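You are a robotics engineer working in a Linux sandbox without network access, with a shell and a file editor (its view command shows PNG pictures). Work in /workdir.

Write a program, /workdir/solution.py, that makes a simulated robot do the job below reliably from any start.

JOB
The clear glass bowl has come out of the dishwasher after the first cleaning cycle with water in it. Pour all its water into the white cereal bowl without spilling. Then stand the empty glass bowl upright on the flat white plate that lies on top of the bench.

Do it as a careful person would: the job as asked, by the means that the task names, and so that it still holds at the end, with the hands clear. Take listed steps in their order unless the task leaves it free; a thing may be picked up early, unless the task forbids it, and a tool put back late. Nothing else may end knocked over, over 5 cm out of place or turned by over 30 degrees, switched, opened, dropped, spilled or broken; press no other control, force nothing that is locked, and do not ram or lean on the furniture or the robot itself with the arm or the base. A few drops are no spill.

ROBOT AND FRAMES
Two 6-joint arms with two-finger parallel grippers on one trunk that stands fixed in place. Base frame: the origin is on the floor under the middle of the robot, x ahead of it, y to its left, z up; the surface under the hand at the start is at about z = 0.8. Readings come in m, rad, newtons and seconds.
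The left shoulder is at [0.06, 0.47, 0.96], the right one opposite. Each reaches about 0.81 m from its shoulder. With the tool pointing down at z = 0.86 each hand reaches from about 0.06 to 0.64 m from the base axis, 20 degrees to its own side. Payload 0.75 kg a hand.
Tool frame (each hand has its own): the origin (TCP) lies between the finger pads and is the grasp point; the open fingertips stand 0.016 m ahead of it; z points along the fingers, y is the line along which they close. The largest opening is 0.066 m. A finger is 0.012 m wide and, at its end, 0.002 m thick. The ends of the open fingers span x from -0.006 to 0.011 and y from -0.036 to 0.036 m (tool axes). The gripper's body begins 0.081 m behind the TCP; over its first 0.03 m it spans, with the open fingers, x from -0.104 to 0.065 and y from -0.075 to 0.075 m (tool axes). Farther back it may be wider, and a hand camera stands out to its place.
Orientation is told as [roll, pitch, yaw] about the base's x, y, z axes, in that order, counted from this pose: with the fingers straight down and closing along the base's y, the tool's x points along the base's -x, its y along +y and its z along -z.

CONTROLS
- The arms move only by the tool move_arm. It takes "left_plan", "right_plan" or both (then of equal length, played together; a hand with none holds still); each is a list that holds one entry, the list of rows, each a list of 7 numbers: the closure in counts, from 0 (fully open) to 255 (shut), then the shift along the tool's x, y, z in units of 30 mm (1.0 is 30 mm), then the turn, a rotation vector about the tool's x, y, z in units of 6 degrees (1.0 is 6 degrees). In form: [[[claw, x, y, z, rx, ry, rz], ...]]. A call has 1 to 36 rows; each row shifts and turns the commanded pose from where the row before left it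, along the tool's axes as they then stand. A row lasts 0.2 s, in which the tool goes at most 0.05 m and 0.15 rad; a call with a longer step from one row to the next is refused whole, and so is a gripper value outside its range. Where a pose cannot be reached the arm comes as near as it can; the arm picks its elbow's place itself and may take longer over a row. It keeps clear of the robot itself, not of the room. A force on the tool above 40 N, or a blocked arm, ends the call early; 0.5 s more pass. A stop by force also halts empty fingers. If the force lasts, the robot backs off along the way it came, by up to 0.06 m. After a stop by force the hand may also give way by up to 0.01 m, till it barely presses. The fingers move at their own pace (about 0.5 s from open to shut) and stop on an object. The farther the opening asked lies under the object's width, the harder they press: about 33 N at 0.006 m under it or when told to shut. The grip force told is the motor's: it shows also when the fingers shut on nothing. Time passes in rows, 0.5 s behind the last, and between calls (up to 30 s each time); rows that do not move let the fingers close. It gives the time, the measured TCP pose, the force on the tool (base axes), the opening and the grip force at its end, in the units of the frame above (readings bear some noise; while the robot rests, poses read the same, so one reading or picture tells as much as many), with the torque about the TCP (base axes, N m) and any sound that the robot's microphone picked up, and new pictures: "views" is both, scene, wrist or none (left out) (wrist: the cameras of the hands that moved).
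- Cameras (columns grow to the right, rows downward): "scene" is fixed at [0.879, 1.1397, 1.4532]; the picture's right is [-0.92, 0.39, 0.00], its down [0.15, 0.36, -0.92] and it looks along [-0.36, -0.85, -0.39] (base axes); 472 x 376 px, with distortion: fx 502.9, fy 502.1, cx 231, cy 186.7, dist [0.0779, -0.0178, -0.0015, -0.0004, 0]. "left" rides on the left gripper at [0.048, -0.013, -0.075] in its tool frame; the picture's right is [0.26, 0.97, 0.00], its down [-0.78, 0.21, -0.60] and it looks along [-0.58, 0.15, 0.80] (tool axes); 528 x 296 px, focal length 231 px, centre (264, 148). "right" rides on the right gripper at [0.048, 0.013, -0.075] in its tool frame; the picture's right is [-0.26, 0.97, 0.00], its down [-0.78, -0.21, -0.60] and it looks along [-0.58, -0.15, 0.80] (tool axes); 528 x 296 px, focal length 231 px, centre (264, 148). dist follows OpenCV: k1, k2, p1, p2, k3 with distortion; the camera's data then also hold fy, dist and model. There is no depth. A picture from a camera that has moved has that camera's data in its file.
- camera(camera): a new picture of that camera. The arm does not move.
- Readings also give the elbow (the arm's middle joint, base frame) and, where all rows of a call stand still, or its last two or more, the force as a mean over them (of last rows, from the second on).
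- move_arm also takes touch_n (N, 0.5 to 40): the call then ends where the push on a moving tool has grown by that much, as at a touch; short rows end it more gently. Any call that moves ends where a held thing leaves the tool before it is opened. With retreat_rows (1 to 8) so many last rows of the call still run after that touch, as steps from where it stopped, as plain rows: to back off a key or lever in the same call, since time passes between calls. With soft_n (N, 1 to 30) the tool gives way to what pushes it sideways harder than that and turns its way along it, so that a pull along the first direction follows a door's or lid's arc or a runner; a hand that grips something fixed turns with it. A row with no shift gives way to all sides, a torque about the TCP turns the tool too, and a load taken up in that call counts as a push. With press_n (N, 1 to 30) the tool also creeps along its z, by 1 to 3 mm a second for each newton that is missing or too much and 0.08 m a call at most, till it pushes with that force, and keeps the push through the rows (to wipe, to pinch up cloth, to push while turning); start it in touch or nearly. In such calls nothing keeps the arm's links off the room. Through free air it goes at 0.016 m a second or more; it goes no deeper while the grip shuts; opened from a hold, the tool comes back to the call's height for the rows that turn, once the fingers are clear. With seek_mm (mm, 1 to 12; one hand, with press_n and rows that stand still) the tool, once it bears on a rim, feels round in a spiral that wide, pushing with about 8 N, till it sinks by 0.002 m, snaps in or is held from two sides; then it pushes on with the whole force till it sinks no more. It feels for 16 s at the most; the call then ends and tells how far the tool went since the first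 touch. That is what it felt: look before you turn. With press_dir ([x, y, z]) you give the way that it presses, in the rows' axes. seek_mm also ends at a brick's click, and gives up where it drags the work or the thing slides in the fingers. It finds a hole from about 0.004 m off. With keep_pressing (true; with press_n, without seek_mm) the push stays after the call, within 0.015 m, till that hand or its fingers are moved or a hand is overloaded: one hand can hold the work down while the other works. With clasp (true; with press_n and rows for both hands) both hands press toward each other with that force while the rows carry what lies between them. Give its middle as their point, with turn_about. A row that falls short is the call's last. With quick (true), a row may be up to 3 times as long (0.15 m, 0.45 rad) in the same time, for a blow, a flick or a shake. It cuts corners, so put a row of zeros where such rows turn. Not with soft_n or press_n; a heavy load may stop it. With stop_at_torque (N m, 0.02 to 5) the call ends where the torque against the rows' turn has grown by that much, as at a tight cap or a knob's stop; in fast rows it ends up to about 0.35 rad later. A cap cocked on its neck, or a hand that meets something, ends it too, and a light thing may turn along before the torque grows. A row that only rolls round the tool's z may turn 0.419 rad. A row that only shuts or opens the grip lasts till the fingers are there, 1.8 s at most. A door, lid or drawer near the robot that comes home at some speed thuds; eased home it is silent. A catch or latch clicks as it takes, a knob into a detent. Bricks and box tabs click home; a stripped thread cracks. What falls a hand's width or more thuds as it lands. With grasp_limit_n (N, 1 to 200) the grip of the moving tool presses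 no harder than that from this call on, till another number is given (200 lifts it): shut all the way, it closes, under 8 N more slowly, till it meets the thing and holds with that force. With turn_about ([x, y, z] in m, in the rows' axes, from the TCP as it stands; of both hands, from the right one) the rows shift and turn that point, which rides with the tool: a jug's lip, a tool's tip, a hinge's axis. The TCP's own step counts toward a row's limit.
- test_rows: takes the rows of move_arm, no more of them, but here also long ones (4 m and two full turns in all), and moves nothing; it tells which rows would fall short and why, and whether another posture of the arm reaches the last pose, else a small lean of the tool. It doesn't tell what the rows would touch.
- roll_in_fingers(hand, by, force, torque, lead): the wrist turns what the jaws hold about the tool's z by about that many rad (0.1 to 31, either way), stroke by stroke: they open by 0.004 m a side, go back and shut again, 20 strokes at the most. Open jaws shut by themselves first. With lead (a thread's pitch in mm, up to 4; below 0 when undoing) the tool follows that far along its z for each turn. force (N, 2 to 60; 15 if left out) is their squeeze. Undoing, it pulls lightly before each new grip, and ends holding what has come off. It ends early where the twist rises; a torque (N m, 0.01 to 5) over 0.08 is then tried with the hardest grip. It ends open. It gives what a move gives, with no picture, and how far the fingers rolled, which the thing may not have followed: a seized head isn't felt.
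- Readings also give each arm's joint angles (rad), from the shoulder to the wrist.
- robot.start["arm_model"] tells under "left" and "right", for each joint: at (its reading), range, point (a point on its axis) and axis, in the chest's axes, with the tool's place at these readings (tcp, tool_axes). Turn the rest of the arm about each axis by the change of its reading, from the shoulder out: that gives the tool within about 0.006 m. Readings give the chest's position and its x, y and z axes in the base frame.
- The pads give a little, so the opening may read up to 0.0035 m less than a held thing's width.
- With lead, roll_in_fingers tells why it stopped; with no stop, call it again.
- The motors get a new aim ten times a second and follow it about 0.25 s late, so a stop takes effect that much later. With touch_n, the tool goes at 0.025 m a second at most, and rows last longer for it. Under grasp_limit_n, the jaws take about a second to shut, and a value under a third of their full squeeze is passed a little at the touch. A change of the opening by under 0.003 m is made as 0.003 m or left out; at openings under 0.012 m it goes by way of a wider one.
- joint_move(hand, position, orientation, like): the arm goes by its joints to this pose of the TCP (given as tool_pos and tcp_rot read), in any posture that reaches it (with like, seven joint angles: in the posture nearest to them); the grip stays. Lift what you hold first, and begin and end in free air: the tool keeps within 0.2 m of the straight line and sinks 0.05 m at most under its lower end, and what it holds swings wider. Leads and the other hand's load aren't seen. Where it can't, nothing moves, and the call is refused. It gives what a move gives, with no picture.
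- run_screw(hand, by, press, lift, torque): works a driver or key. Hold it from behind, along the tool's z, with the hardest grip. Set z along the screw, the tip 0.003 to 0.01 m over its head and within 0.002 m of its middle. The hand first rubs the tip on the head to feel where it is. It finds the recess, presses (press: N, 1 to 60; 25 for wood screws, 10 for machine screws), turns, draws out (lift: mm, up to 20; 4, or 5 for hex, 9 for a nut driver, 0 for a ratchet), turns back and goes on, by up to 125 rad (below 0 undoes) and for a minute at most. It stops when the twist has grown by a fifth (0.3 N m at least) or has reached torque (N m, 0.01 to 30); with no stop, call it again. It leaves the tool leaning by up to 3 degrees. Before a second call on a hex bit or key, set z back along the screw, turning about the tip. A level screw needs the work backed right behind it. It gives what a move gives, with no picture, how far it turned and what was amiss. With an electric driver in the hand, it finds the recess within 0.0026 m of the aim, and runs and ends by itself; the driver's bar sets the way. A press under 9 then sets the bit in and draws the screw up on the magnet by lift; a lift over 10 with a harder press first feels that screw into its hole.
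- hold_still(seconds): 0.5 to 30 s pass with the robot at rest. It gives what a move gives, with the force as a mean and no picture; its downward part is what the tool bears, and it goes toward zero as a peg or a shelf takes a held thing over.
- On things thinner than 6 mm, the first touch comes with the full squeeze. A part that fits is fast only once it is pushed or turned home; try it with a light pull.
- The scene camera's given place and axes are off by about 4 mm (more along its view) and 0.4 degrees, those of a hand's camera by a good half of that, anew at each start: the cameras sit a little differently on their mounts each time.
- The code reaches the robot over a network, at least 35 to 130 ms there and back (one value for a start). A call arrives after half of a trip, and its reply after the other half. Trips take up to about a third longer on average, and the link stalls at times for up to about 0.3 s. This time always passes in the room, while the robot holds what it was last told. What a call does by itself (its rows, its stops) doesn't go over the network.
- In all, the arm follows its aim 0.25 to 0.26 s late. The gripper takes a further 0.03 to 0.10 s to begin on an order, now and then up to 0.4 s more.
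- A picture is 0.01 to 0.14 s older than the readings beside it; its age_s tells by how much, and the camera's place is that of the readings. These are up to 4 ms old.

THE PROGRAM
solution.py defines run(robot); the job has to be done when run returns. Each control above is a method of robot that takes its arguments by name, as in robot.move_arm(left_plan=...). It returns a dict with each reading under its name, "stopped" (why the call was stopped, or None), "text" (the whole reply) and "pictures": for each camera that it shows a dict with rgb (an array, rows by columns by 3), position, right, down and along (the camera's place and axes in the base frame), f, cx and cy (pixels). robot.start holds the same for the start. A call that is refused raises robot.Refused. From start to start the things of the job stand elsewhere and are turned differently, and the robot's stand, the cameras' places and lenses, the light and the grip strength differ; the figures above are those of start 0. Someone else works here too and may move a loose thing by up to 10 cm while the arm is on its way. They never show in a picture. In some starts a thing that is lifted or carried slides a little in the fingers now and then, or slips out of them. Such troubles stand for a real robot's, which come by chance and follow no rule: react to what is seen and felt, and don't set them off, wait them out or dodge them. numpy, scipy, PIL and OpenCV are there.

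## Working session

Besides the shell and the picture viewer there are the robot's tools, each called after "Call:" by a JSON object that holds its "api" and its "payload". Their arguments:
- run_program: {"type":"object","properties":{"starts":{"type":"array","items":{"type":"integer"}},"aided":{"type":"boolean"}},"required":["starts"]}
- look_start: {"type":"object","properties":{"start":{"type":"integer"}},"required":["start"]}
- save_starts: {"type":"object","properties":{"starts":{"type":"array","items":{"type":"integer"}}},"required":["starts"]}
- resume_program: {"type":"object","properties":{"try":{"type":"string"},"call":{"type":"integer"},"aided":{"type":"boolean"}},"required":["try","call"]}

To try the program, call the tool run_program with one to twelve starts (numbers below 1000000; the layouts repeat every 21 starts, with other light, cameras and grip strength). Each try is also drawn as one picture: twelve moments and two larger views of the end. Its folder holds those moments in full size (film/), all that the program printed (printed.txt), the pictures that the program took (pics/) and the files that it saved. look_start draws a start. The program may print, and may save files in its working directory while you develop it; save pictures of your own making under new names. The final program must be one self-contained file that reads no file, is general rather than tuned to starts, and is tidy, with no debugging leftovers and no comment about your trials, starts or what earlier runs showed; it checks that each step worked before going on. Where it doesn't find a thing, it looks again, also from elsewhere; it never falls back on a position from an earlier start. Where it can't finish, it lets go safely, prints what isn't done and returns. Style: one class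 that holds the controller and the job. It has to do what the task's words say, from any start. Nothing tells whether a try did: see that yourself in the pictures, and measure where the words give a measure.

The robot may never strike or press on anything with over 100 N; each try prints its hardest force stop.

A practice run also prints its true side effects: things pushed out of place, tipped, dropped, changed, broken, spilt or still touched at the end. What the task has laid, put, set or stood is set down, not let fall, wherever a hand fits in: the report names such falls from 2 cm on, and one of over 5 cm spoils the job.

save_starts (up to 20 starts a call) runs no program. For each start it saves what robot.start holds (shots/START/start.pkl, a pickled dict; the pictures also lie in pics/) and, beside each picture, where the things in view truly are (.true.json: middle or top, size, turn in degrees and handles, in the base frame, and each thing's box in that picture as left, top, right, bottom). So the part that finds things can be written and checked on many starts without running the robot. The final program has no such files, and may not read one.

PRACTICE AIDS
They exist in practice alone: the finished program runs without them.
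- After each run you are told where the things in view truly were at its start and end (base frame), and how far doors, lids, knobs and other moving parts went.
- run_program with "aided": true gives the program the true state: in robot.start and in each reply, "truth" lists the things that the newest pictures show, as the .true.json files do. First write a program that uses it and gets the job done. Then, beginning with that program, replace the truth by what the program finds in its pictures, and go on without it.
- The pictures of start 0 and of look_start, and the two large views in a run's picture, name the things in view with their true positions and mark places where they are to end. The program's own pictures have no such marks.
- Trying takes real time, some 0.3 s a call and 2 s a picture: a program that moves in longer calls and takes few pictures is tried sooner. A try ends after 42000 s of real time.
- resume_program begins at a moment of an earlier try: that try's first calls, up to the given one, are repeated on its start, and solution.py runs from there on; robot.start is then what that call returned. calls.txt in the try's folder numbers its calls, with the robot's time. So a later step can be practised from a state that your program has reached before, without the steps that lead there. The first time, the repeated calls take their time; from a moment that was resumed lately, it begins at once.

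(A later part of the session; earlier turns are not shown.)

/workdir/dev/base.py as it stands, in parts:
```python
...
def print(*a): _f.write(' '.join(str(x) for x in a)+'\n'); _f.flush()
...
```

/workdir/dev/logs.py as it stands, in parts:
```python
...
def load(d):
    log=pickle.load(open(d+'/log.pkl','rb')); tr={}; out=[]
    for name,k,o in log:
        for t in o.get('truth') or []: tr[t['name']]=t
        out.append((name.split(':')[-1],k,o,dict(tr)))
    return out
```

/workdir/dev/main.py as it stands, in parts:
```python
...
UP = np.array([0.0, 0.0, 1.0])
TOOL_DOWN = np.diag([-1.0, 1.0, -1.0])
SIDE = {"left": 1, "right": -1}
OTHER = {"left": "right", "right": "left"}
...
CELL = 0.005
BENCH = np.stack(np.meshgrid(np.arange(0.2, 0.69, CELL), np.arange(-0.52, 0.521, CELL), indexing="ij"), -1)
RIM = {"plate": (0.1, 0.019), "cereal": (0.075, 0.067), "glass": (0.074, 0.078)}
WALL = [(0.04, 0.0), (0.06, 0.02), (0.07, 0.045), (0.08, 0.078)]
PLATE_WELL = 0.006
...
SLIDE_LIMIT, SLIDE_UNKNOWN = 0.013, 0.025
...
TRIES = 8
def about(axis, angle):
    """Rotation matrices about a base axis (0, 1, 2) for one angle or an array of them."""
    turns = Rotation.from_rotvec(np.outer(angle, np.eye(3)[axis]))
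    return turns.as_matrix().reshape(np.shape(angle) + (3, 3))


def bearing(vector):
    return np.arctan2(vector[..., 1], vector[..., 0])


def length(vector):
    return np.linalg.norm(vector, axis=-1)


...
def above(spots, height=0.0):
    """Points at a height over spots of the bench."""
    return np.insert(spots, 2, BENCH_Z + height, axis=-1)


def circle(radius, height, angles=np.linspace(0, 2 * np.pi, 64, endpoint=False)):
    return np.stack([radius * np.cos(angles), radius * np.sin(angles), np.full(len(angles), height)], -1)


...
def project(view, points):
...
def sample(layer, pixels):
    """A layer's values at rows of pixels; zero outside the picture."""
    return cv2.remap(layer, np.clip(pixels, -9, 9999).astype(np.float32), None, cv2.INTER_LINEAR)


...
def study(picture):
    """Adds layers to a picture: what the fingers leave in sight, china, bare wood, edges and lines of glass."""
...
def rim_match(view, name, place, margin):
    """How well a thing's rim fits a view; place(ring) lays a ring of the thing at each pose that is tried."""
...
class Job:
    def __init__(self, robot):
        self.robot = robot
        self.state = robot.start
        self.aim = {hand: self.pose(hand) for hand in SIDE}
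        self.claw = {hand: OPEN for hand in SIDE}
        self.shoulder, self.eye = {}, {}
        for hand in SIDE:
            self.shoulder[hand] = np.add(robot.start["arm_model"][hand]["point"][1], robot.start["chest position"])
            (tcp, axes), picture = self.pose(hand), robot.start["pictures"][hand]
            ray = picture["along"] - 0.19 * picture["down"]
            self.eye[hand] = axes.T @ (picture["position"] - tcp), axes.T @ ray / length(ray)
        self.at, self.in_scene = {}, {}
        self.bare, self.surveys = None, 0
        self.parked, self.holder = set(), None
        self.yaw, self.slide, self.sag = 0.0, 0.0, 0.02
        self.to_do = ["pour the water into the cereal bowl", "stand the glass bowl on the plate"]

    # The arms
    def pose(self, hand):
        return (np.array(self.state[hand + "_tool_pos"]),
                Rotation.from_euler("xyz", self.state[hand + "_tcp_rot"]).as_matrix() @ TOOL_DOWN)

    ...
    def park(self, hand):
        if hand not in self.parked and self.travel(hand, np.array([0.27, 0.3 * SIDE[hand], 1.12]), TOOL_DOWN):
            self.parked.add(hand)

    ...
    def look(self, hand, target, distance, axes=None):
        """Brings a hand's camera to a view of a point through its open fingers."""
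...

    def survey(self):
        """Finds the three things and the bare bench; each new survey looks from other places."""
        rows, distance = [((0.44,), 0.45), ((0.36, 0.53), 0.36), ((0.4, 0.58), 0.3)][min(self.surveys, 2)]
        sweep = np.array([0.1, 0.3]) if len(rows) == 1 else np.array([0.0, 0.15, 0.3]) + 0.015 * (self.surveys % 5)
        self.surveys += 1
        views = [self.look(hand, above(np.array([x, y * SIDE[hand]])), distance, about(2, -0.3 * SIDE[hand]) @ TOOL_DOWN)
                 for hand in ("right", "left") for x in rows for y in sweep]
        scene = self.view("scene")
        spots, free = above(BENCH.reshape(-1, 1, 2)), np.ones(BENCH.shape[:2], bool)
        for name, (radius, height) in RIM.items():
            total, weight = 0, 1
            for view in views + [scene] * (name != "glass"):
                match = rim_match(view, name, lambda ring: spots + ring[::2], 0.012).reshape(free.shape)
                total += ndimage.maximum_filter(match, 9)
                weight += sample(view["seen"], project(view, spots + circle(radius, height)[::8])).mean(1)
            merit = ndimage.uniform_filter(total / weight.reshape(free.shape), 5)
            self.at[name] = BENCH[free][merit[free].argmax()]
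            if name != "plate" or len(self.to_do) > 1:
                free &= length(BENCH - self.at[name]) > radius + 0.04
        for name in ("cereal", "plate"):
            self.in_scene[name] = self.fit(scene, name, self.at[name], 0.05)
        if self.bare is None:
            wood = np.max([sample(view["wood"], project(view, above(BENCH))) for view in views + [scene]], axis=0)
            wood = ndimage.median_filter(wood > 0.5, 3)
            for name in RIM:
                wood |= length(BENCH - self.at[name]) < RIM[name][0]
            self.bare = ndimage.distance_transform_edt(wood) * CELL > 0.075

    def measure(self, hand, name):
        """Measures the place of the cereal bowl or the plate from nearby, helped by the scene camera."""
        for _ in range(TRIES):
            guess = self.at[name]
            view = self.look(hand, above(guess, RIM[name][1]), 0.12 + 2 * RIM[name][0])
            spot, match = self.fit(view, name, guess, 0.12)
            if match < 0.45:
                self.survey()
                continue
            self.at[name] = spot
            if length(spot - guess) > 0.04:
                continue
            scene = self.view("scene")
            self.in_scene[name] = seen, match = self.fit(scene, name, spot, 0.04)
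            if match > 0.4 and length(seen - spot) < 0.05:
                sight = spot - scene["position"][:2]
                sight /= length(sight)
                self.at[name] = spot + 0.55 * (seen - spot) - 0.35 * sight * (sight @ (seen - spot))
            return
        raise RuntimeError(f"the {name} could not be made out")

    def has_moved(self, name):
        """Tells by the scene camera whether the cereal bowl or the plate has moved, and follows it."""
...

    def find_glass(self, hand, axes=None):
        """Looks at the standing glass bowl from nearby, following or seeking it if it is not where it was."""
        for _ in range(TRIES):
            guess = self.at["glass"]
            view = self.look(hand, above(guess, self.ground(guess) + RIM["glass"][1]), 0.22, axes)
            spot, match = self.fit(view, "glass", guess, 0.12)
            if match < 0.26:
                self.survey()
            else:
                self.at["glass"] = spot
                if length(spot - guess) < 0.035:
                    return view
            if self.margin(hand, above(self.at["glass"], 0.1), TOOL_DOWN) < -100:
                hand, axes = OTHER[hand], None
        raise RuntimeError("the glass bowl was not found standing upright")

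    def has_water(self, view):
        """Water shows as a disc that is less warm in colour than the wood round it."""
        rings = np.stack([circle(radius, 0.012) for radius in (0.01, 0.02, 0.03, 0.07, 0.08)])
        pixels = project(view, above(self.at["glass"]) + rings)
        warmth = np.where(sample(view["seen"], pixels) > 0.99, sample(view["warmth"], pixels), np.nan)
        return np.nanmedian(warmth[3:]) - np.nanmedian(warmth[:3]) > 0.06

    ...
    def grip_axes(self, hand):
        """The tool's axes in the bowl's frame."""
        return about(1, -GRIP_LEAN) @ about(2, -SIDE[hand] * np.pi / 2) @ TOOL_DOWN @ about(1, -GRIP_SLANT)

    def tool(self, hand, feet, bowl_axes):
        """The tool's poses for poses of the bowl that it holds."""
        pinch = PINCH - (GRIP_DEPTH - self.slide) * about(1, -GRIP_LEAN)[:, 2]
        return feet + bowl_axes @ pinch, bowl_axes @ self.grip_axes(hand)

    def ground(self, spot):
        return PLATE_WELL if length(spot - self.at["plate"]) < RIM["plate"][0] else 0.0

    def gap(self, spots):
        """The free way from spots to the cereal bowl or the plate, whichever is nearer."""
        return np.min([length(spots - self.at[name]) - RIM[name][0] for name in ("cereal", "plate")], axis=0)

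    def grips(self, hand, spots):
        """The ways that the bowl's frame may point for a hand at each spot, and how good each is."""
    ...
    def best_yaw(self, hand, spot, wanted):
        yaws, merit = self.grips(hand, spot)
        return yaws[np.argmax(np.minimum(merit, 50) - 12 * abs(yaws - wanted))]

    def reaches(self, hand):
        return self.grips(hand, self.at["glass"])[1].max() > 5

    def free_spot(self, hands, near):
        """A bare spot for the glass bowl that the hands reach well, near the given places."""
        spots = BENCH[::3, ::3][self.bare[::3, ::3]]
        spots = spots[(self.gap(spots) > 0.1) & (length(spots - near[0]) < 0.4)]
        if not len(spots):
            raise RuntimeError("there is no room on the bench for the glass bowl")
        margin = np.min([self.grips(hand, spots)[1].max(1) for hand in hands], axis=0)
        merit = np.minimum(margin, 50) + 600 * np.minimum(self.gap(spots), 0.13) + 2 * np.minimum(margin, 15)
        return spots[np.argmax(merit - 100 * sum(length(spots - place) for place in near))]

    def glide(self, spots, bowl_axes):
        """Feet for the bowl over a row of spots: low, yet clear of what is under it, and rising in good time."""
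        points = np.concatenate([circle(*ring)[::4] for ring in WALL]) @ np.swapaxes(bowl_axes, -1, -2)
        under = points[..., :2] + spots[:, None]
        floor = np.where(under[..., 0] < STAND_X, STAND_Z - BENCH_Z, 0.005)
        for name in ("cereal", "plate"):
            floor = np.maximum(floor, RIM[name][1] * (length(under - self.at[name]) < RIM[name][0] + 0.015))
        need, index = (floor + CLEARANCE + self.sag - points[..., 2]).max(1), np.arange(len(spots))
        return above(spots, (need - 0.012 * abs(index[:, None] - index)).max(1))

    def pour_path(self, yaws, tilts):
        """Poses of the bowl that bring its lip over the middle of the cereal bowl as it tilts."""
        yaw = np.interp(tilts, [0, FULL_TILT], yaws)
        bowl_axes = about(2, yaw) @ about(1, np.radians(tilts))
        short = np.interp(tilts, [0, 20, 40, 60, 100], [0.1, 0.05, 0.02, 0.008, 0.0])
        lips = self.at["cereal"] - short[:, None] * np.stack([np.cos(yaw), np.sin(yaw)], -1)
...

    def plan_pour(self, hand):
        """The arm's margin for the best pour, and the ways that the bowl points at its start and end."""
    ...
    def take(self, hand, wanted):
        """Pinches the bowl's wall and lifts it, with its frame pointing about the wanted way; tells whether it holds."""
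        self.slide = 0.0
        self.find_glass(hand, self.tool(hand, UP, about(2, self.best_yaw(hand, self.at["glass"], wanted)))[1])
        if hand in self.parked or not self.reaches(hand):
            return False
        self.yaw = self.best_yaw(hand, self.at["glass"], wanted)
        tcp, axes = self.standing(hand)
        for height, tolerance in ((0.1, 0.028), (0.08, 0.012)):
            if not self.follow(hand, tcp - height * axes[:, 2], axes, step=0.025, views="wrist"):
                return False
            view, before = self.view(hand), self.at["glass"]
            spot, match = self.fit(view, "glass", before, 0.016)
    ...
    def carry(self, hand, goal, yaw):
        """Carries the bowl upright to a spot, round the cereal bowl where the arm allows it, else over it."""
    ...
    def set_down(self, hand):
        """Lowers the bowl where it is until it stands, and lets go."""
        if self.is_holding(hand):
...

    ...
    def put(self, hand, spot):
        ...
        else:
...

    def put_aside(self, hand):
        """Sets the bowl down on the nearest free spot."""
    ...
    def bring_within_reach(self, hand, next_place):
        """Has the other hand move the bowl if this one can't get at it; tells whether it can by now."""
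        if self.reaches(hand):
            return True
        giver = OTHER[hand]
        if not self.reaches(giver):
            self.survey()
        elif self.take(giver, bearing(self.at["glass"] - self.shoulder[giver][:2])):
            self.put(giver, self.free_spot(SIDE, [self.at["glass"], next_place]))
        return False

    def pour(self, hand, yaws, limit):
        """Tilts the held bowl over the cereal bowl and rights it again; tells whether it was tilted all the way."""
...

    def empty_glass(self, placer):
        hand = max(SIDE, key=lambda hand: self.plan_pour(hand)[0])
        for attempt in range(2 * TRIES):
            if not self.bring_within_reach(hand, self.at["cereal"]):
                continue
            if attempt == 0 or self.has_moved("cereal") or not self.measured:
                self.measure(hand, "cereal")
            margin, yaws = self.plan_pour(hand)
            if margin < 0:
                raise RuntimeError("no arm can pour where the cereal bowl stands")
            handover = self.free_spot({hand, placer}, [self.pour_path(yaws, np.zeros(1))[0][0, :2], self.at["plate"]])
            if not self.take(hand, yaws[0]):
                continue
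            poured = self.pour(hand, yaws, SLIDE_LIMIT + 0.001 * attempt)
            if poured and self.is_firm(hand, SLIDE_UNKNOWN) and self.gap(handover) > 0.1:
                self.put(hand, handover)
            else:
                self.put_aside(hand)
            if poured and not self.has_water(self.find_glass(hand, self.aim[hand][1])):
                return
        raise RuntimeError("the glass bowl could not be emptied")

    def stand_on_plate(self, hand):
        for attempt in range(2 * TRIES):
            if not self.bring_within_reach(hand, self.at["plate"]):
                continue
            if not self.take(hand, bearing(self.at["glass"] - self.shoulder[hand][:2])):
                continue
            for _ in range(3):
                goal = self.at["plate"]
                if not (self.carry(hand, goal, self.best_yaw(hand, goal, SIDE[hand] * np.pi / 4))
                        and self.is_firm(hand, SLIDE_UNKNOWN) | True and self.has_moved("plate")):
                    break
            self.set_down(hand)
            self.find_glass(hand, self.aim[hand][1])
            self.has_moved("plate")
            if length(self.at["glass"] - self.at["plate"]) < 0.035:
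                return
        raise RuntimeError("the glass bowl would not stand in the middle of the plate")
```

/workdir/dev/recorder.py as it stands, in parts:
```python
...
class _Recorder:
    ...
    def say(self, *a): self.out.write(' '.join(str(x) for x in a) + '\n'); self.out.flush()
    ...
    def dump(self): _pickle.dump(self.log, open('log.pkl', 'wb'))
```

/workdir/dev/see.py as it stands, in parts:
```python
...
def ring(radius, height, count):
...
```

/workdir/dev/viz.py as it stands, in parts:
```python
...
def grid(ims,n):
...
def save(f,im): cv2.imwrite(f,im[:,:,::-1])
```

```bash
cd /workdir/dev; python3 - <<'EOF'
import re
s=open('main.py').read()
def sub(old,new):
    global s
    assert s.count(old)==1,(s.count(old),old)
    s=s.replace(old,new)
def between(a,b,new):
    global s
    i=s.index(a); k=s.index(b,i) if b else len(s)
    s=s[:i]+new+s[k:]

sub('''        self.to_do = ["pour the water into the cereal bowl", "stand the glass bowl on the plate"]
''','')
between('    def survey(self):','    def measure(','''    def survey(self, *names):
        """Seeks things all over the bench, each time from other places. The first survey also maps the bare bench."""
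        rows, distance = [((0.44,), 0.45), ((0.36, 0.53), 0.36), ((0.4, 0.58), 0.3)][min(self.surveys, 2)]
        sweep = np.array([0.1, 0.3]) if len(rows) == 1 else np.array([0.0, 0.15, 0.3]) + 0.015 * (self.surveys % 5)
        self.surveys += 1
        views = [self.look(hand, above([x, y * side]), distance, about(2, -0.3 * side) @ TOOL_DOWN)
                 for hand, side in reversed(SIDE.items()) for x in rows for y in sweep]
        scene, spots = self.view("scene"), above(BENCH.reshape(-1, 1, 2))
        for name in names:
            total, weight = 0, 1
            for view in views + [scene] * (name != "glass"):
                match = rim_match(view, name, lambda ring: spots + ring[::2], 0.012)
                total += ndimage.maximum_filter(match.reshape(BENCH.shape[:2]), 9)
                weight += sample(view["seen"], project(view, spots + circle(*RIM[name])[::8])).mean(1)
            merit = ndimage.uniform_filter(total / weight.reshape(total.shape), 5)
            for other in TAKEN_FOR[name]:
                merit[length(BENCH - self.at[other]) < RIM[other][0] + 0.04] = -1
            self.at[name] = BENCH.reshape(-1, 2)[merit.argmax()]
            if name != "glass":
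                self.in_scene[name] = self.fit(scene, name, self.at[name], 0.05)
        if self.bare is None:
            wood = np.max([sample(view["wood"], project(view, above(BENCH))) for view in views + [scene]], axis=0)
            wood = ndimage.median_filter(wood > 0.5, 3)
            for name in RIM:
                wood |= length(BENCH - self.at[name]) < RIM[name][0]
            wood[0] = False
            self.bare = ndimage.distance_transform_edt(wood) * CELL > 0.075

''')
sub('''            if match < 0.45:
                self.survey()''','''            if match < 0.45:
                self.survey(name)''')
sub('''WALL = [''','''TAKEN_FOR = {"plate": [], "cereal": ["plate"], "glass": ["plate", "cereal"]}
WALL = [''')
between('    def find_glass(','    def has_water(','''    def find_glass(self, hand, wanted):
        """Looks at the standing glass bowl from nearby, following or seeking it if it is not where it was."""
        misses = 0
        for _ in range(2 * TRIES):
            if not self.reaches(hand) and self.reaches(OTHER[hand]):
                hand = OTHER[hand]
            guess = self.at["glass"]
            axes = about(2, self.best_yaw(hand, guess, wanted)) @ self.grip_axes(hand)
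            view = self.look(hand, above(guess, self.ground(guess) + RIM["glass"][1]), 0.22 + misses % 2 / 20, axes)
            spot, match = self.fit(view, "glass", guess, 0.12)
            if match > 0.26:
                self.at["glass"] = spot
                if length(spot - guess) < 0.035:
                    return view
            else:
                misses += 1
                if misses % 2 == 0:
                    self.survey("glass")
        raise RuntimeError("the glass bowl was not found standing upright")

''')
sub('''        self.find_glass(hand, self.tool(hand, UP, about(2, self.best_yaw(hand, self.at["glass"], wanted)))[1])
''','''        self.find_glass(hand, wanted)
''')
between('    def free_spot(','    def glide(','''    def free_spot(self, hands, near):
        """A bare spot for the glass bowl that the hands reach well, near the given places."""
        spots, bare = BENCH[::3, ::3].reshape(-1, 2), self.bare[::3, ::3].ravel()
        fitting = (self.gap(spots) > 0.1) & (length(spots - near[0]) < 0.4)
        spots, bare = spots[fitting], bare[fitting]
        margin = np.min([self.grips(hand, spots)[1].max(1) for hand in hands], axis=0)
        merit = np.minimum(margin, 50) + 2 * np.minimum(margin, 15) + 600 * np.minimum(self.gap(spots), 0.13)
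        return spots[np.argmax(merit + 200 * bare - 100 * sum(length(spots - place) for place in near))]

''')
sub('''        if not self.reaches(giver):
            self.survey()''','''        if not self.reaches(giver):
            self.survey("glass")''')
between('    def empty_glass(',None,'''    def empty_glass(self, placer):
        hand, pours = max(SIDE, key=lambda hand: self.plan_pour(hand)[0]), 0
        self.measure(hand, "cereal")
        for attempt in range(2 * TRIES):
            if not self.bring_within_reach(hand, self.at["cereal"]):
                continue
            if self.has_moved("cereal"):
                self.measure(hand, "cereal")
            margin, yaws = self.plan_pour(hand)
            if margin < 0:
                raise RuntimeError("no arm can pour where the cereal bowl stands")
            handover = self.free_spot({hand, placer}, [self.pour_path(yaws, np.zeros(1))[0][0, :2], self.at["plate"]])
            if not self.take(hand, yaws[0]):
                continue
            poured = self.pour(hand, yaws, SLIDE_LIMIT + 0.001 * attempt)
            if poured and self.is_firm(hand, SLIDE_UNKNOWN) and self.gap(handover) > 0.1:
                self.put(hand, handover)
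            else:
                self.put_aside(hand)
            pours += poured
            if poured and (not self.has_water(self.find_glass(hand, self.yaw)) or pours > 1):
                return
        raise RuntimeError("the glass bowl could not be emptied")

    def stand_on_plate(self, hand):
        self.measure(hand, "plate")
        for _ in range(2 * TRIES):
            if not (self.bring_within_reach(hand, self.at["plate"])
                    and self.take(hand, bearing(self.at["glass"] - self.shoulder[hand][:2]))):
                continue
            if not self.carry_over_plate(hand):
                self.put_aside(hand)
                continue
            self.set_down(hand)
            view = self.find_glass(hand, self.yaw)
            plate, match = self.fit(view, "plate", self.at["plate"], 0.11)
            if match > 0.4:
                self.at["plate"] = plate
                self.in_scene["plate"] = self.fit(self.view("scene"), "plate", plate, 0.04)
            if length(self.at["glass"] - self.at["plate"]) < 0.035:
                return
        raise RuntimeError("the glass bowl would not stand in the middle of the plate")

    def carry_over_plate(self, hand):
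        for _ in range(3):
            goal = self.at["plate"]
            if not self.carry(hand, goal, self.best_yaw(hand, goal, SIDE[hand] * np.pi / 4)):
                break
            if not self.has_moved("plate"):
                self.is_firm(hand)
                return True
        return False

    def run(self):
        to_do = ["pour the water into the cereal bowl", "stand the glass bowl on the plate"]
        try:
            self.survey(*RIM)
            placer = max(SIDE, key=lambda hand: self.grips(hand, self.at["plate"])[1].max())
            for step in (self.empty_glass, self.stand_on_plate):
                step(placer)
                to_do.pop(0)
        except (RuntimeError, self.robot.Refused) as trouble:
            print(f"Not done: {'; '.join(to_do)}. Reason: {trouble}.")
            if self.holder:
                self.put_aside(self.holder)
        for hand in SIDE:
            self.park(hand)


def run(robot):
    Job(robot).run()
''')
open('main.py','w').write(s)
EOF
cat > trace.py <<'EOF'

_NAMES={'glass':'glass bowl','cereal':'used cereal bowl','plate':'side plate'}
def run(robot):
    R=_Recorder(robot); say=R.say
    def true(n):
        t=R.truth.get(_NAMES[n]); return None if t is None else np.array(t['centre'][:2])
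    def err(n,p):
        t=true(n); return '' if t is None else ((p-t)*1000).round()
    def inhand(j,h):
        t=R.truth.get('glass bowl'); p,A=j.pose(h)
        if t is None: return ''
        return 'ctr',t['centre'],'tilt',t.get('tilt'),'tool',(A.T@(np.array(t['centre'])-p)*1000).round()
    class J(Job):
        def fit(s,view,name,spot,span):
            r=Job.fit(s,view,name,spot,span)
            say('    fit',len(R.log)-1,'scene' if view['pivot'] is None else 'wrist',name,span,r[0],round(float(r[1]),2),'move',((r[0]-spot)*1000).round(),'err',err(name,r[0])); return r
        def is_firm(s,hand,*a):
            r=Job.is_firm(s,hand,*a)
            say('    firm',len(R.log)-1,hand,r,'slide',round(s.slide*1000),getattr(s,'_dbg',''),'w',s.state[hand+'_gripper_width'],s.state[hand+'_grasp_force'],'droop',((s.pose(hand)[0]-s.aim[hand][0])*1000).round(),*inhand(s,hand)); return r
        def follow(s,hand,*a,**k):
            r=Job.follow(s,hand,*a,**k)
            if not r: say('  FOLLOW FAILED',len(R.log)-1,hand,s.state['stopped'],s.state[hand+'_ft_force'])
            return r
    def wrap(n):
        f=getattr(J,n)
        def g(s,*a,**k):
            b=[x for x in a if not isinstance(x,dict)]
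            say('>',n,*[np.round(x,3) if not isinstance(x,(str,set,list)) else x for x in b],'t',s.state['time_s'])
            r=f(s,*a,**k)
            say('<',n,'' if isinstance(r,dict) or r is None else r,*([(k,v,err(k,v)) for k,v in s.at.items()] if n in('survey','measure') else []))
            return r
        setattr(J,n,g)
    for n in 'survey measure has_moved has_water take carry pour set_down put_aside free_spot plan_pour'.split(): wrap(n)
    try:
        j=J(R); j.run(); say('END t',j.state['time_s'],'calls',len(R.log))
    except Exception:
        say(_traceback.format_exc()); raise
    finally: R.dump()
EOF
cat > build.sh <<'EOF'
#!/bin/sh
cd /workdir/dev
sed 's/^\(        \)self.slide = np.clip(slide, 0, SLIDE_UNKNOWN).*/&; self._dbg = np.round([slide*1000, np.degrees(swing), np.degrees(hang), match], 2)/' main.py | cat - recorder.py trace.py > ../solution.py
EOF
chmod +x build.sh; ./build.sh; cd ..; python3 -c "import solution"; awk 'length>120{print FILENAME": "FNR}' dev/main.py
```

```text
dev/main.py: 445
```

```bash
cd /workdir/dev; cat > t4.py <<'EOF'
import pickle, numpy as np, time, cv2
import main as M, viz
np.set_printoptions(precision=3, suppress=True, linewidth=160)
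D=pickle.load(open('cache.pkl','rb')); S=pickle.load(open('starts.pkl','rb'))
class FR:
    def __init__(s,start): s.start=start
ims=[]
for s in sorted(S):
    E=[e for e in D if e['s']==s and e['tag']=='scan']
    tr={k:np.array(E[-1]['tr'][k]['centre'][:2]) for k in M.RIM}
    class J(M.Job):
        def look(j,hand,*a):
            e=E.pop(0); j.state=dict(e['state'],pictures={e['cam']:e['shot'],'scene':S[s]['pictures']['scene']}); return j.view(e['cam'])
    j=J(FR(S[s])); t=time.time(); j.survey(*M.RIM); t1=time.time()-t
    t=time.time(); m,yaws=j.plan_pour('left'); t2=time.time()-t
    t=time.time(); stage=j.pour_path(yaws,np.zeros(1))[0][0,:2]; h=j.free_spot({'left','right'},[stage,j.at['plate']]); t3=time.time()-t
    print(s,[((j.at[k]-tr[k])*1000).round() for k in M.RIM],'pour',round(m),np.degrees(yaws).round(),'h',h,[j.grips(x,h)[1].max().round() for x in M.SIDE],'reach',j.grips('left',j.at['glass'])[1].max().round(),np.round([t1,t2,t3],2))
    im=np.dstack([j.bare*120+60]*3).astype(np.uint8).copy()
    def px(p): return int((p[1]+.52)/M.CELL),int((p[0]-.2)/M.CELL)
    for k,c in zip(M.RIM,[(255,255,255),(255,255,0),(0,255,255)]): cv2.circle(im,px(tr[k]),int(M.RIM[k][0]/M.CELL),c,1)
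    cv2.circle(im,px(h),16,(255,0,0),1); cv2.circle(im,px(stage),16,(0,255,0),1); cv2.putText(im,str(s),(2,12),0,.4,(255,0,255))
    ims.append(cv2.resize(np.pad(im,((2,2),(2,2),(0,0))),None,fx=1.5,fy=1.5))
viz.save('o.png',viz.grid(ims,3))
EOF
python3 t4.py
```

```text
0 [array([-17.,  21.]), array([ 2., -5.]), array([-1., -5.])] pour 64 [59. 59.] h [0.44  0.005] [np.float64(86.0), np.float64(88.0)] reach 96.0 [1.66 0.01 0.03]
1 [array([6., 3.]), array([14., 14.]), array([-2., 10.])] pour 59 [44. 44.] h [ 0.35 -0.1 ] [np.float64(74.0), np.float64(103.0)] reach 82.0 [1.63 0.01 0.03]
2 [array([-14.,  -1.]), array([5., 3.]), array([-18.,  -2.])] pour 62 [86. 86.] h [0.35  0.095] [np.float64(100.0), np.float64(77.0)] reach 108.0 [1.59 0.01 0.03]
3 [array([  2., -15.]), array([11., -8.]), array([-15., -10.])] pour 71 [69. 69.] h [0.425 0.05 ] [np.float64(87.0), np.float64(77.0)] reach 88.0 [1.58 0.01 0.03]
4 [array([-25.,   3.]), array([11.,  9.]), array([ 0., 19.])] pour 59 [36. 36.] h [ 0.305 -0.07 ] [np.float64(84.0), np.float64(104.0)] reach 87.0 [1.55 0.01 0.03]
5 [array([ 8., -4.]), array([  2., -19.]), array([-7.,  8.])] pour 68 [68. 68.] h [ 0.35 -0.01] [np.float64(88.0), np.float64(93.0)] reach 79.0 [1.54 0.01 0.03]
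6 [array([ 13., -12.]), array([  2., -14.]), array([-15., -13.])] pour 63 [45. 60.] h [ 0.41  -0.055] [np.float64(80.0), np.float64(94.0)] reach 84.0 [1.56 0.01 0.04]
7 [array([ 7., -1.]), array([21., -4.]), array([-1.,  9.])] pour 56 [66. 66.] h [0.41  0.065] [np.float64(92.0), np.float64(74.0)] reach 77.0 [1.53 0.01 0.04]
8 [array([ -1., -12.]), array([ 8., 12.]), array([-11.,   3.])] pour 84 [70. 70.] h [ 0.41 -0.04] [np.float64(83.0), np.float64(86.0)] reach 87.0 [1.57 0.01 0.05]
9 [array([  0., -12.]), array([  1., -20.]), array([ 0., -1.])] pour 64 [47. 47.] h [0.35 0.02] [np.float64(92.0), np.float64(85.0)] reach 82.0 [1.59 0.01 0.03]
10 [array([ 18., -19.]), array([ 0., 12.]), array([ 22., -13.])] pour 59 [45. 45.] h [ 0.335 -0.115] [np.float64(67.0), np.float64(106.0)] reach 67.0 [1.58 0.01 0.03]
11 [array([ 8., 13.]), array([-4.,  4.]), array([-19.,  10.])] pour 55 [47. 62.] h [ 0.41 -0.01] [np.float64(84.0), np.float64(82.0)] reach 35.0 [1.59 0.01 0.04]
12 [array([ 2., 13.]), array([-16.,  -8.]), array([-22., -10.])] pour 64 [34. 34.] h [ 0.305 -0.055] [np.float64(83.0), np.float64(102.0)] reach 83.0 [1.59 0.01 0.03]
13 [array([-24.,  -3.]), array([-1.,  2.]), array([-26.,  10.])] pour 59 [67. 67.] h [0.395 0.095] [np.float64(95.0), np.float64(57.0)] reach 87.0 [1.6  0.01 0.04]
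14 [array([7., 3.]), array([2., 1.]), array([-30.,  26.])] pour 90 [78. 78.] h [0.44  0.065] [np.float64(86.0), np.float64(57.0)] reach 93.0 [1.54 0.01 0.04]
16 [array([-5., 10.]), array([-22.,  -4.]), array([-49.,  -3.])] pour 64 [50. 50.] h [0.38  0.035] [np.float64(93.0), np.float64(85.0)] reach 83.0 [1.53 0.01 0.03]
18 [array([-2., -4.]), array([-11.,   1.]), array([13.,  1.])] pour 72 [49. 49.] h [ 0.365 -0.115] [np.float64(54.0), np.float64(105.0)] reach 82.0 [1.57 0.01 0.04]
20 [array([ 28., -21.]), array([-6.,  5.]), array([ 5., -3.])] pour 58 [21. 21.] h [ 0.335 -0.13 ] [np.float64(53.0), np.float64(86.0)] reach -35.0 [1.57 0.01 0.02]
```

View /workdir/dev/o.png

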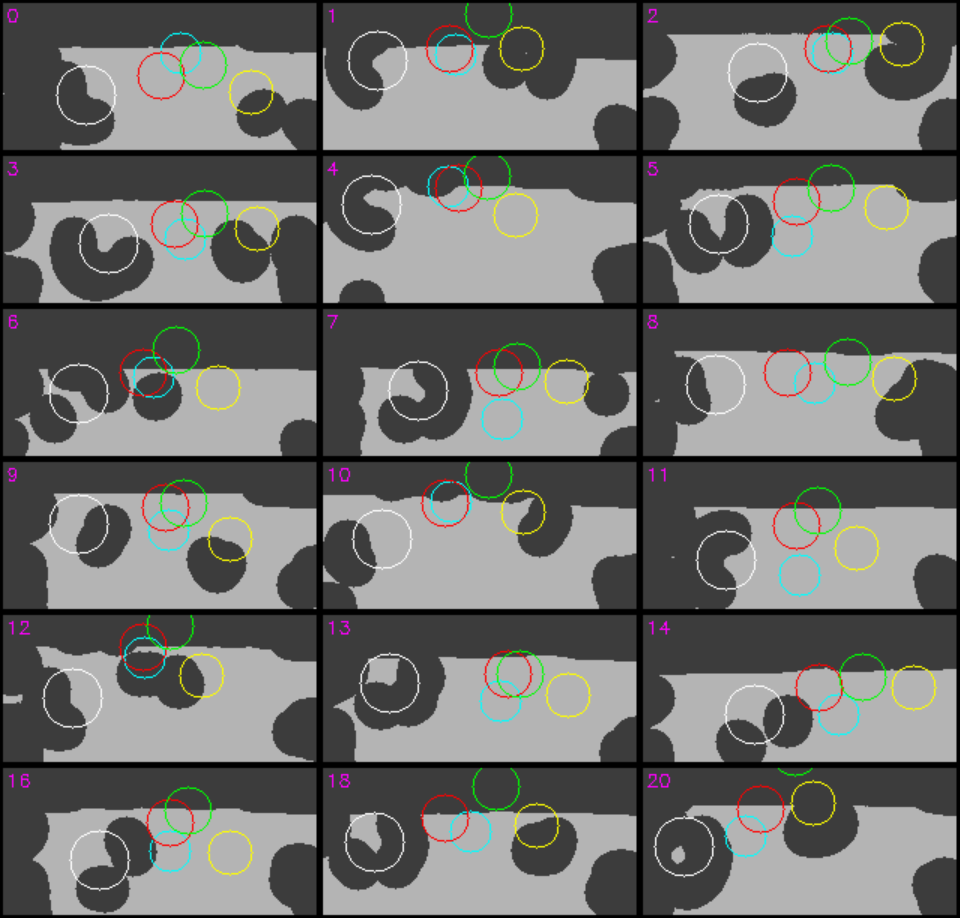

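```bash
cd /workdir/dev; cat > t5.py <<'EOF'
import pickle, numpy as np, time, cv2
import main as M, viz, data
np.set_printoptions(precision=3, suppress=True, linewidth=200)
class FR:
    def __init__(s,start): s.start=start
for s in range(21):
    out=[]
    for k in (s,s+21):
        if k>39: continue
        st,tr=data.load(k)
        v=M.study(st['pictures']['scene'])
        wood=M.ndimage.median_filter(M.sample(v['wood'],M.project(v,M.above(M.BENCH)))>.5,3)
        x=M.BENCH[wood.argmax(0),0,0]
        out.append(np.round([np.median(x[:70]),np.median(x[70:140]),np.median(x[140:]),np.median(x)],3))
    j=M.Job(FR(st)); j.at={k:np.array(tr[n]['centre'][:2]) for k,n in dict(glass='glass bowl',cereal='used cereal bowl',plate='side plate').items()}
    front=out[0][3]
    print(s,*out,'cereal',j.at['cereal'],'glass',j.at['glass'],'plate',j.at['plate'])
    ahead=M.bearing(j.at['cereal']-j.shoulder['left'][:2]); row=[]
    for first in range(50,151,10):
        best=None
        for change in (-30,-15,0,15,30):
            yaws=ahead+np.radians([first,first+change])
            feet,B=j.pour_path(yaws,np.linspace(0,105,9)); m=j.margin('left',*j.tool('left',feet,B)).min()
            if best is None or m-.1*abs(change)>best[0]: best=(m-.1*abs(change),m,change,feet[0,0]-front)
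        row.append('%3d:%4d/%3d/%4d'%(np.degrees(ahead)+first,best[1],best[2],1000*best[3]))
    print('     ',' '.join(row))
EOF
python3 t5.py
```

```text
0 [0.285 0.29  0.295 0.29 ] [0.29  0.265 0.26  0.265] cereal [0.498 0.305] glass [0.366 0.075] plate [ 0.507 -0.241]
       29:  63/ 30/  52  39:  99/ 30/  70  49: 104/ 30/  92  59:  83/ 15/ 117  69:  36/  0/ 145  79:  -7/  0/ 175  89: -47/  0/ 205  99: -84/  0/ 236 109:-117/  0/ 266 119:-145/  0/ 295 129:-168/  0/ 320
1 [0.275 0.275 0.2   0.275] [0.265 0.265 0.265 0.265] cereal [0.351 0.141] glass [ 0.372 -0.08 ] plate [ 0.394 -0.338]
        1:  62/ 30/-101  11:  96/ 30/ -98  21: 110/ 30/ -89  31: 104/ 15/ -75  41:  58/  0/ -57  51:  15/  0/ -34  61: -23/  0/  -8  71: -59/  0/  19  81: -91/  0/  49  91:-118/  0/  80 101:-140/  0/ 111
2 [0.23 0.23 0.23 0.23] [0.225 0.225 0.225 0.225] cereal [0.335 0.342] glass [0.368 0.112] plate [ 0.434 -0.139]
       25:  47/ 30/ -56  35:  71/ 30/ -40  45:  74/ 30/ -20  55:  81/ 15/   3  65:  71/  0/  29  75:  74/  0/  59  85:  78/-15/  89  95:  52/-15/ 120 105:  25/  0/ 151 115:   3/  0/ 180 125: -15/  0/ 207
3 [0.28  0.285 0.285 0.285] [0.285 0.285 0.285 0.285] cereal [0.444 0.328] glass [0.48  0.085] plate [ 0.493 -0.17 ]
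       29:  60/ 30/   4  39:  92/ 30/  22  49: 108/ 30/  43  59: 108/ 15/  69  69:  80/  0/  97  79:  38/  0/ 127  89:   0/  0/ 158  99: -34/  0/ 189 109: -65/  0/ 219 119: -91/  0/ 247 129:-113/  0/ 272
4 [0.225 0.225 0.225 0.225] [0.228 0.225 0.225 0.225] cereal [0.399 0.121] glass [ 0.305 -0.104] plate [ 0.365 -0.358]
        4:  59/ 30/  -3  14:  83/ 30/   1  24:  88/ 30/  11  34:  69/ 15/  26  44:  22/  0/  46  54: -21/  0/  69  64: -63/  0/  96  74:-100/  0/ 125  84:-133/  0/ 155  94:-162/  0/ 186 104:-185/  0/ 217
5 [0.225 0.225 0.22  0.225] [0.23  0.23  0.225 0.23 ] cereal [0.373 0.294] glass [ 0.467 -0.023] plate [ 0.427 -0.266]
       20:  55/ 30/ -18  30:  84/ 30/  -5  40:  94/ 30/  12  50:  98/ 15/  35  60:  86/ 15/  60  70:  76/  0/  89  80:  40/  0/ 119  90:   7/  0/ 150 100: -21/  0/ 180 110: -46/  0/ 210 120: -66/  0/ 238
6 [0.335 0.325 0.325 0.325] [0.33 0.33 0.2  0.33] cereal [0.463 0.199] glass [ 0.43  -0.017] plate [ 0.482 -0.268]
       16:  60/ 30/ -33  26:  84/ 30/ -21  36:  88/ 30/  -5  46:  70/ 15/  14  56:  23/  0/  38  66: -21/  0/  65  76: -62/  0/  95  86: -99/  0/ 125  96:-132/  0/ 156 106:-161/  0/ 187 116:-184/  0/ 216
7 [0.335 0.335 0.335 0.335] [0.335 0.335 0.335 0.335] cereal [0.444 0.294] glass [0.566 0.076] plate [ 0.473 -0.204]
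       25:  61/ 30/ -51  35:  94/ 30/ -36  45: 109/ 30/ -16  55: 110/ 15/   7  65:  71/  0/  34  75:  28/  0/  64  85: -10/  0/  94  95: -45/  0/ 125 105: -76/  0/ 156 115:-103/  0/ 185 125:-125/  0/ 212
8 [0.265 0.27  0.27  0.27 ] [0.265 0.265 0.265 0.265] cereal [0.432 0.318] glass [0.446 0.052] plate [ 0.451 -0.278]
       27:  59/ 30/   4  37:  91/ 30/  21  47: 107/ 30/  42  57: 107/ 15/  67  67:  86/  0/  94  77:  44/  0/ 124  87:   6/  0/ 155  97: -27/  0/ 186 107: -58/  0/ 216 117: -84/  0/ 244 127:-106/  0/ 271
9 [0.23 0.23 0.23 0.23] [0.235 0.233 0.23  0.235] cereal [0.459 0.235] glass [0.43  0.031] plate [ 0.405 -0.268]
       19:  63/ 30/  61  29:  99/ 30/  74  39: 108/ 30/  91  49:  87/ 15/ 113  59:  40/  0/ 138  69:  -3/  0/ 166  79: -43/  0/ 196  89: -80/  0/ 227  99:-112/  0/ 258 109:-140/  0/ 288 119:-163/  0/ 316
10 [0.235 0.235 0.2   0.235] [0.23 0.23 0.23 0.23] cereal [0.37  0.148] glass [ 0.333 -0.092] plate [ 0.457 -0.321]
        3:  62/ 30/ -42  13:  97/ 30/ -37  23: 111/ 30/ -27  33:  98/ 15/ -12  43:  52/  0/   6  53:   9/  0/  30  63: -30/  0/  56  73: -66/  0/  85  83: -98/  0/ 116  93:-125/  0/ 147 103:-148/  0/ 177
11 [0.295 0.295 0.295 0.295] [0.28 0.28 0.28 0.28] cereal [0.489 0.191] glass [0.579 0.   ] plate [ 0.527 -0.243]
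       16:  36/ 30/  23  26:  60/ 30/  35  36:  65/ 30/  51  46:  50/ 15/  72  56:   2/  0/  96  66: -42/  0/ 124  76: -84/  0/ 153  86:-122/  0/ 184  96:-156/  0/ 215 106:-185/  0/ 245 116:-209/  0/ 274
12 [0.23  0.23  0.235 0.23 ] [0.24 0.24 0.2  0.24] cereal [0.401 0.143] glass [ 0.342 -0.05 ] plate [ 0.478 -0.288]
        6:  64/ 30/  -5  16:  96/ 30/   0  26: 100/ 30/  11  36:  80/ 15/  27  46:  33/  0/  47  56: -10/  0/  71  66: -51/  0/  99  76: -88/  0/ 128  86:-121/  0/ 159  96:-149/  0/ 190 106:-172/  0/ 220
13 [0.275 0.275 0.275 0.275] [0.27  0.275 0.28  0.275] cereal [0.466 0.298] glass [0.486 0.07 ] plate [ 0.429 -0.297]
       27:  62/ 30/  32  37:  96/ 30/  48  47: 110/ 30/  69  57: 103/ 15/  94  67:  57/  0/ 121  77:  14/  0/ 150  87: -25/  0/ 181  97: -61/  0/ 212 107: -92/  0/ 243 117:-120/  0/ 271 127:-142/  0/ 298
14 [0.32  0.32  0.315 0.32 ] [0.34  0.335 0.335 0.335] cereal [0.443 0.384] glass [0.53  0.134] plate [ 0.533 -0.148]
       37:  58/ 30/ -18  47:  89/ 30/   2  57: 106/ 30/  26  67: 105/ 15/  54  77:  92/ 15/  83  87:  51/  0/ 114  97:  14/  0/ 145 107: -20/  0/ 176 117: -50/  0/ 204 127: -76/  0/ 230 137: -97/  0/ 253
15 [0.24 0.24 0.24 0.24] [0.235 0.235 0.235 0.235] cereal [0.368 0.337] glass [0.387 0.106] plate [ 0.42  -0.248]
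       26:  52/ 30/ -31  36:  79/ 30/ -14  46:  85/ 30/   5  56:  92/ 15/  30  66:  79/  0/  57  76:  85/  0/  86  86:  58/  0/ 117  96:  26/  0/ 148 106:  -1/  0/ 179 116: -25/  0/ 207 126: -44/  0/ 234
16 [0.285 0.285 0.285 0.285] [0.27  0.265 0.265 0.265] cereal [0.482 0.239] glass [0.479 0.038] plate [ 0.505 -0.2  ]
       21:  64/ 30/  31  31:  88/ 30/  44  41:  92/ 30/  63  51:  73/ 15/  85  61:  26/  0/ 111  71: -17/  0/ 139  81: -58/  0/ 170  91: -95/  0/ 201 101:-128/  0/ 231 111:-157/  0/ 261 121:-180/  0/ 289
17 [0.24  0.235 0.2   0.235] [0.225 0.225 0.2   0.225] cereal [0.347 0.22 ] glass [0.414 0.006] plate [ 0.434 -0.305]
        8:  57/ 30/ -63  18:  87/ 30/ -56  28: 102/ 30/ -43  38: 103/ 15/ -26  48:  94/ 15/  -4  58:  60/  0/  20  68:  23/  0/  48  78: -10/  0/  77  88: -40/  0/ 108  98: -65/  0/ 139 108: -86/  0/ 169
18 [0.28  0.343 0.2   0.28 ] [0.31 0.29 0.3  0.29] cereal [0.391 0.194] glass [ 0.412 -0.026] plate [ 0.447 -0.346]
       10:  61/ 30/ -64  20:  95/ 30/ -56  30: 110/ 30/ -42  40: 110/ 15/ -24  50:  64/  0/  -2  60:  22/  0/  22  70: -17/  0/  50  80: -52/  0/  80  90: -84/  0/ 111 100:-111/  0/ 142 110:-133/  0/ 172
19 [0.23  0.235 0.24  0.235] cereal [0.425 0.214] glass [ 0.323 -0.024] plate [ 0.367 -0.339]
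       14:  62/ 30/  18  24:  97/ 30/  28  34: 111/ 30/  44  44:  99/ 15/  64  54:  53/  0/  87  64:  10/  0/ 114  74: -29/  0/ 143  84: -65/  0/ 174  94: -97/  0/ 205 104:-124/  0/ 235 114:-147/  0/ 265
20 [0.25  0.25  0.255 0.25 ] cereal [0.316 0.045] glass [ 0.43  -0.177] plate [ 0.462 -0.384]
       -8:  51/ 30/-109   1:  74/ 30/-111  11:  79/ 30/-108  21:  62/ 15/-100  31:  14/  0/ -86  41: -30/  0/ -68  51: -71/  0/ -45  61:-109/  0/ -20  71:-142/  0/   8  81:-171/  0/  38  91:-194/  0/  69
```

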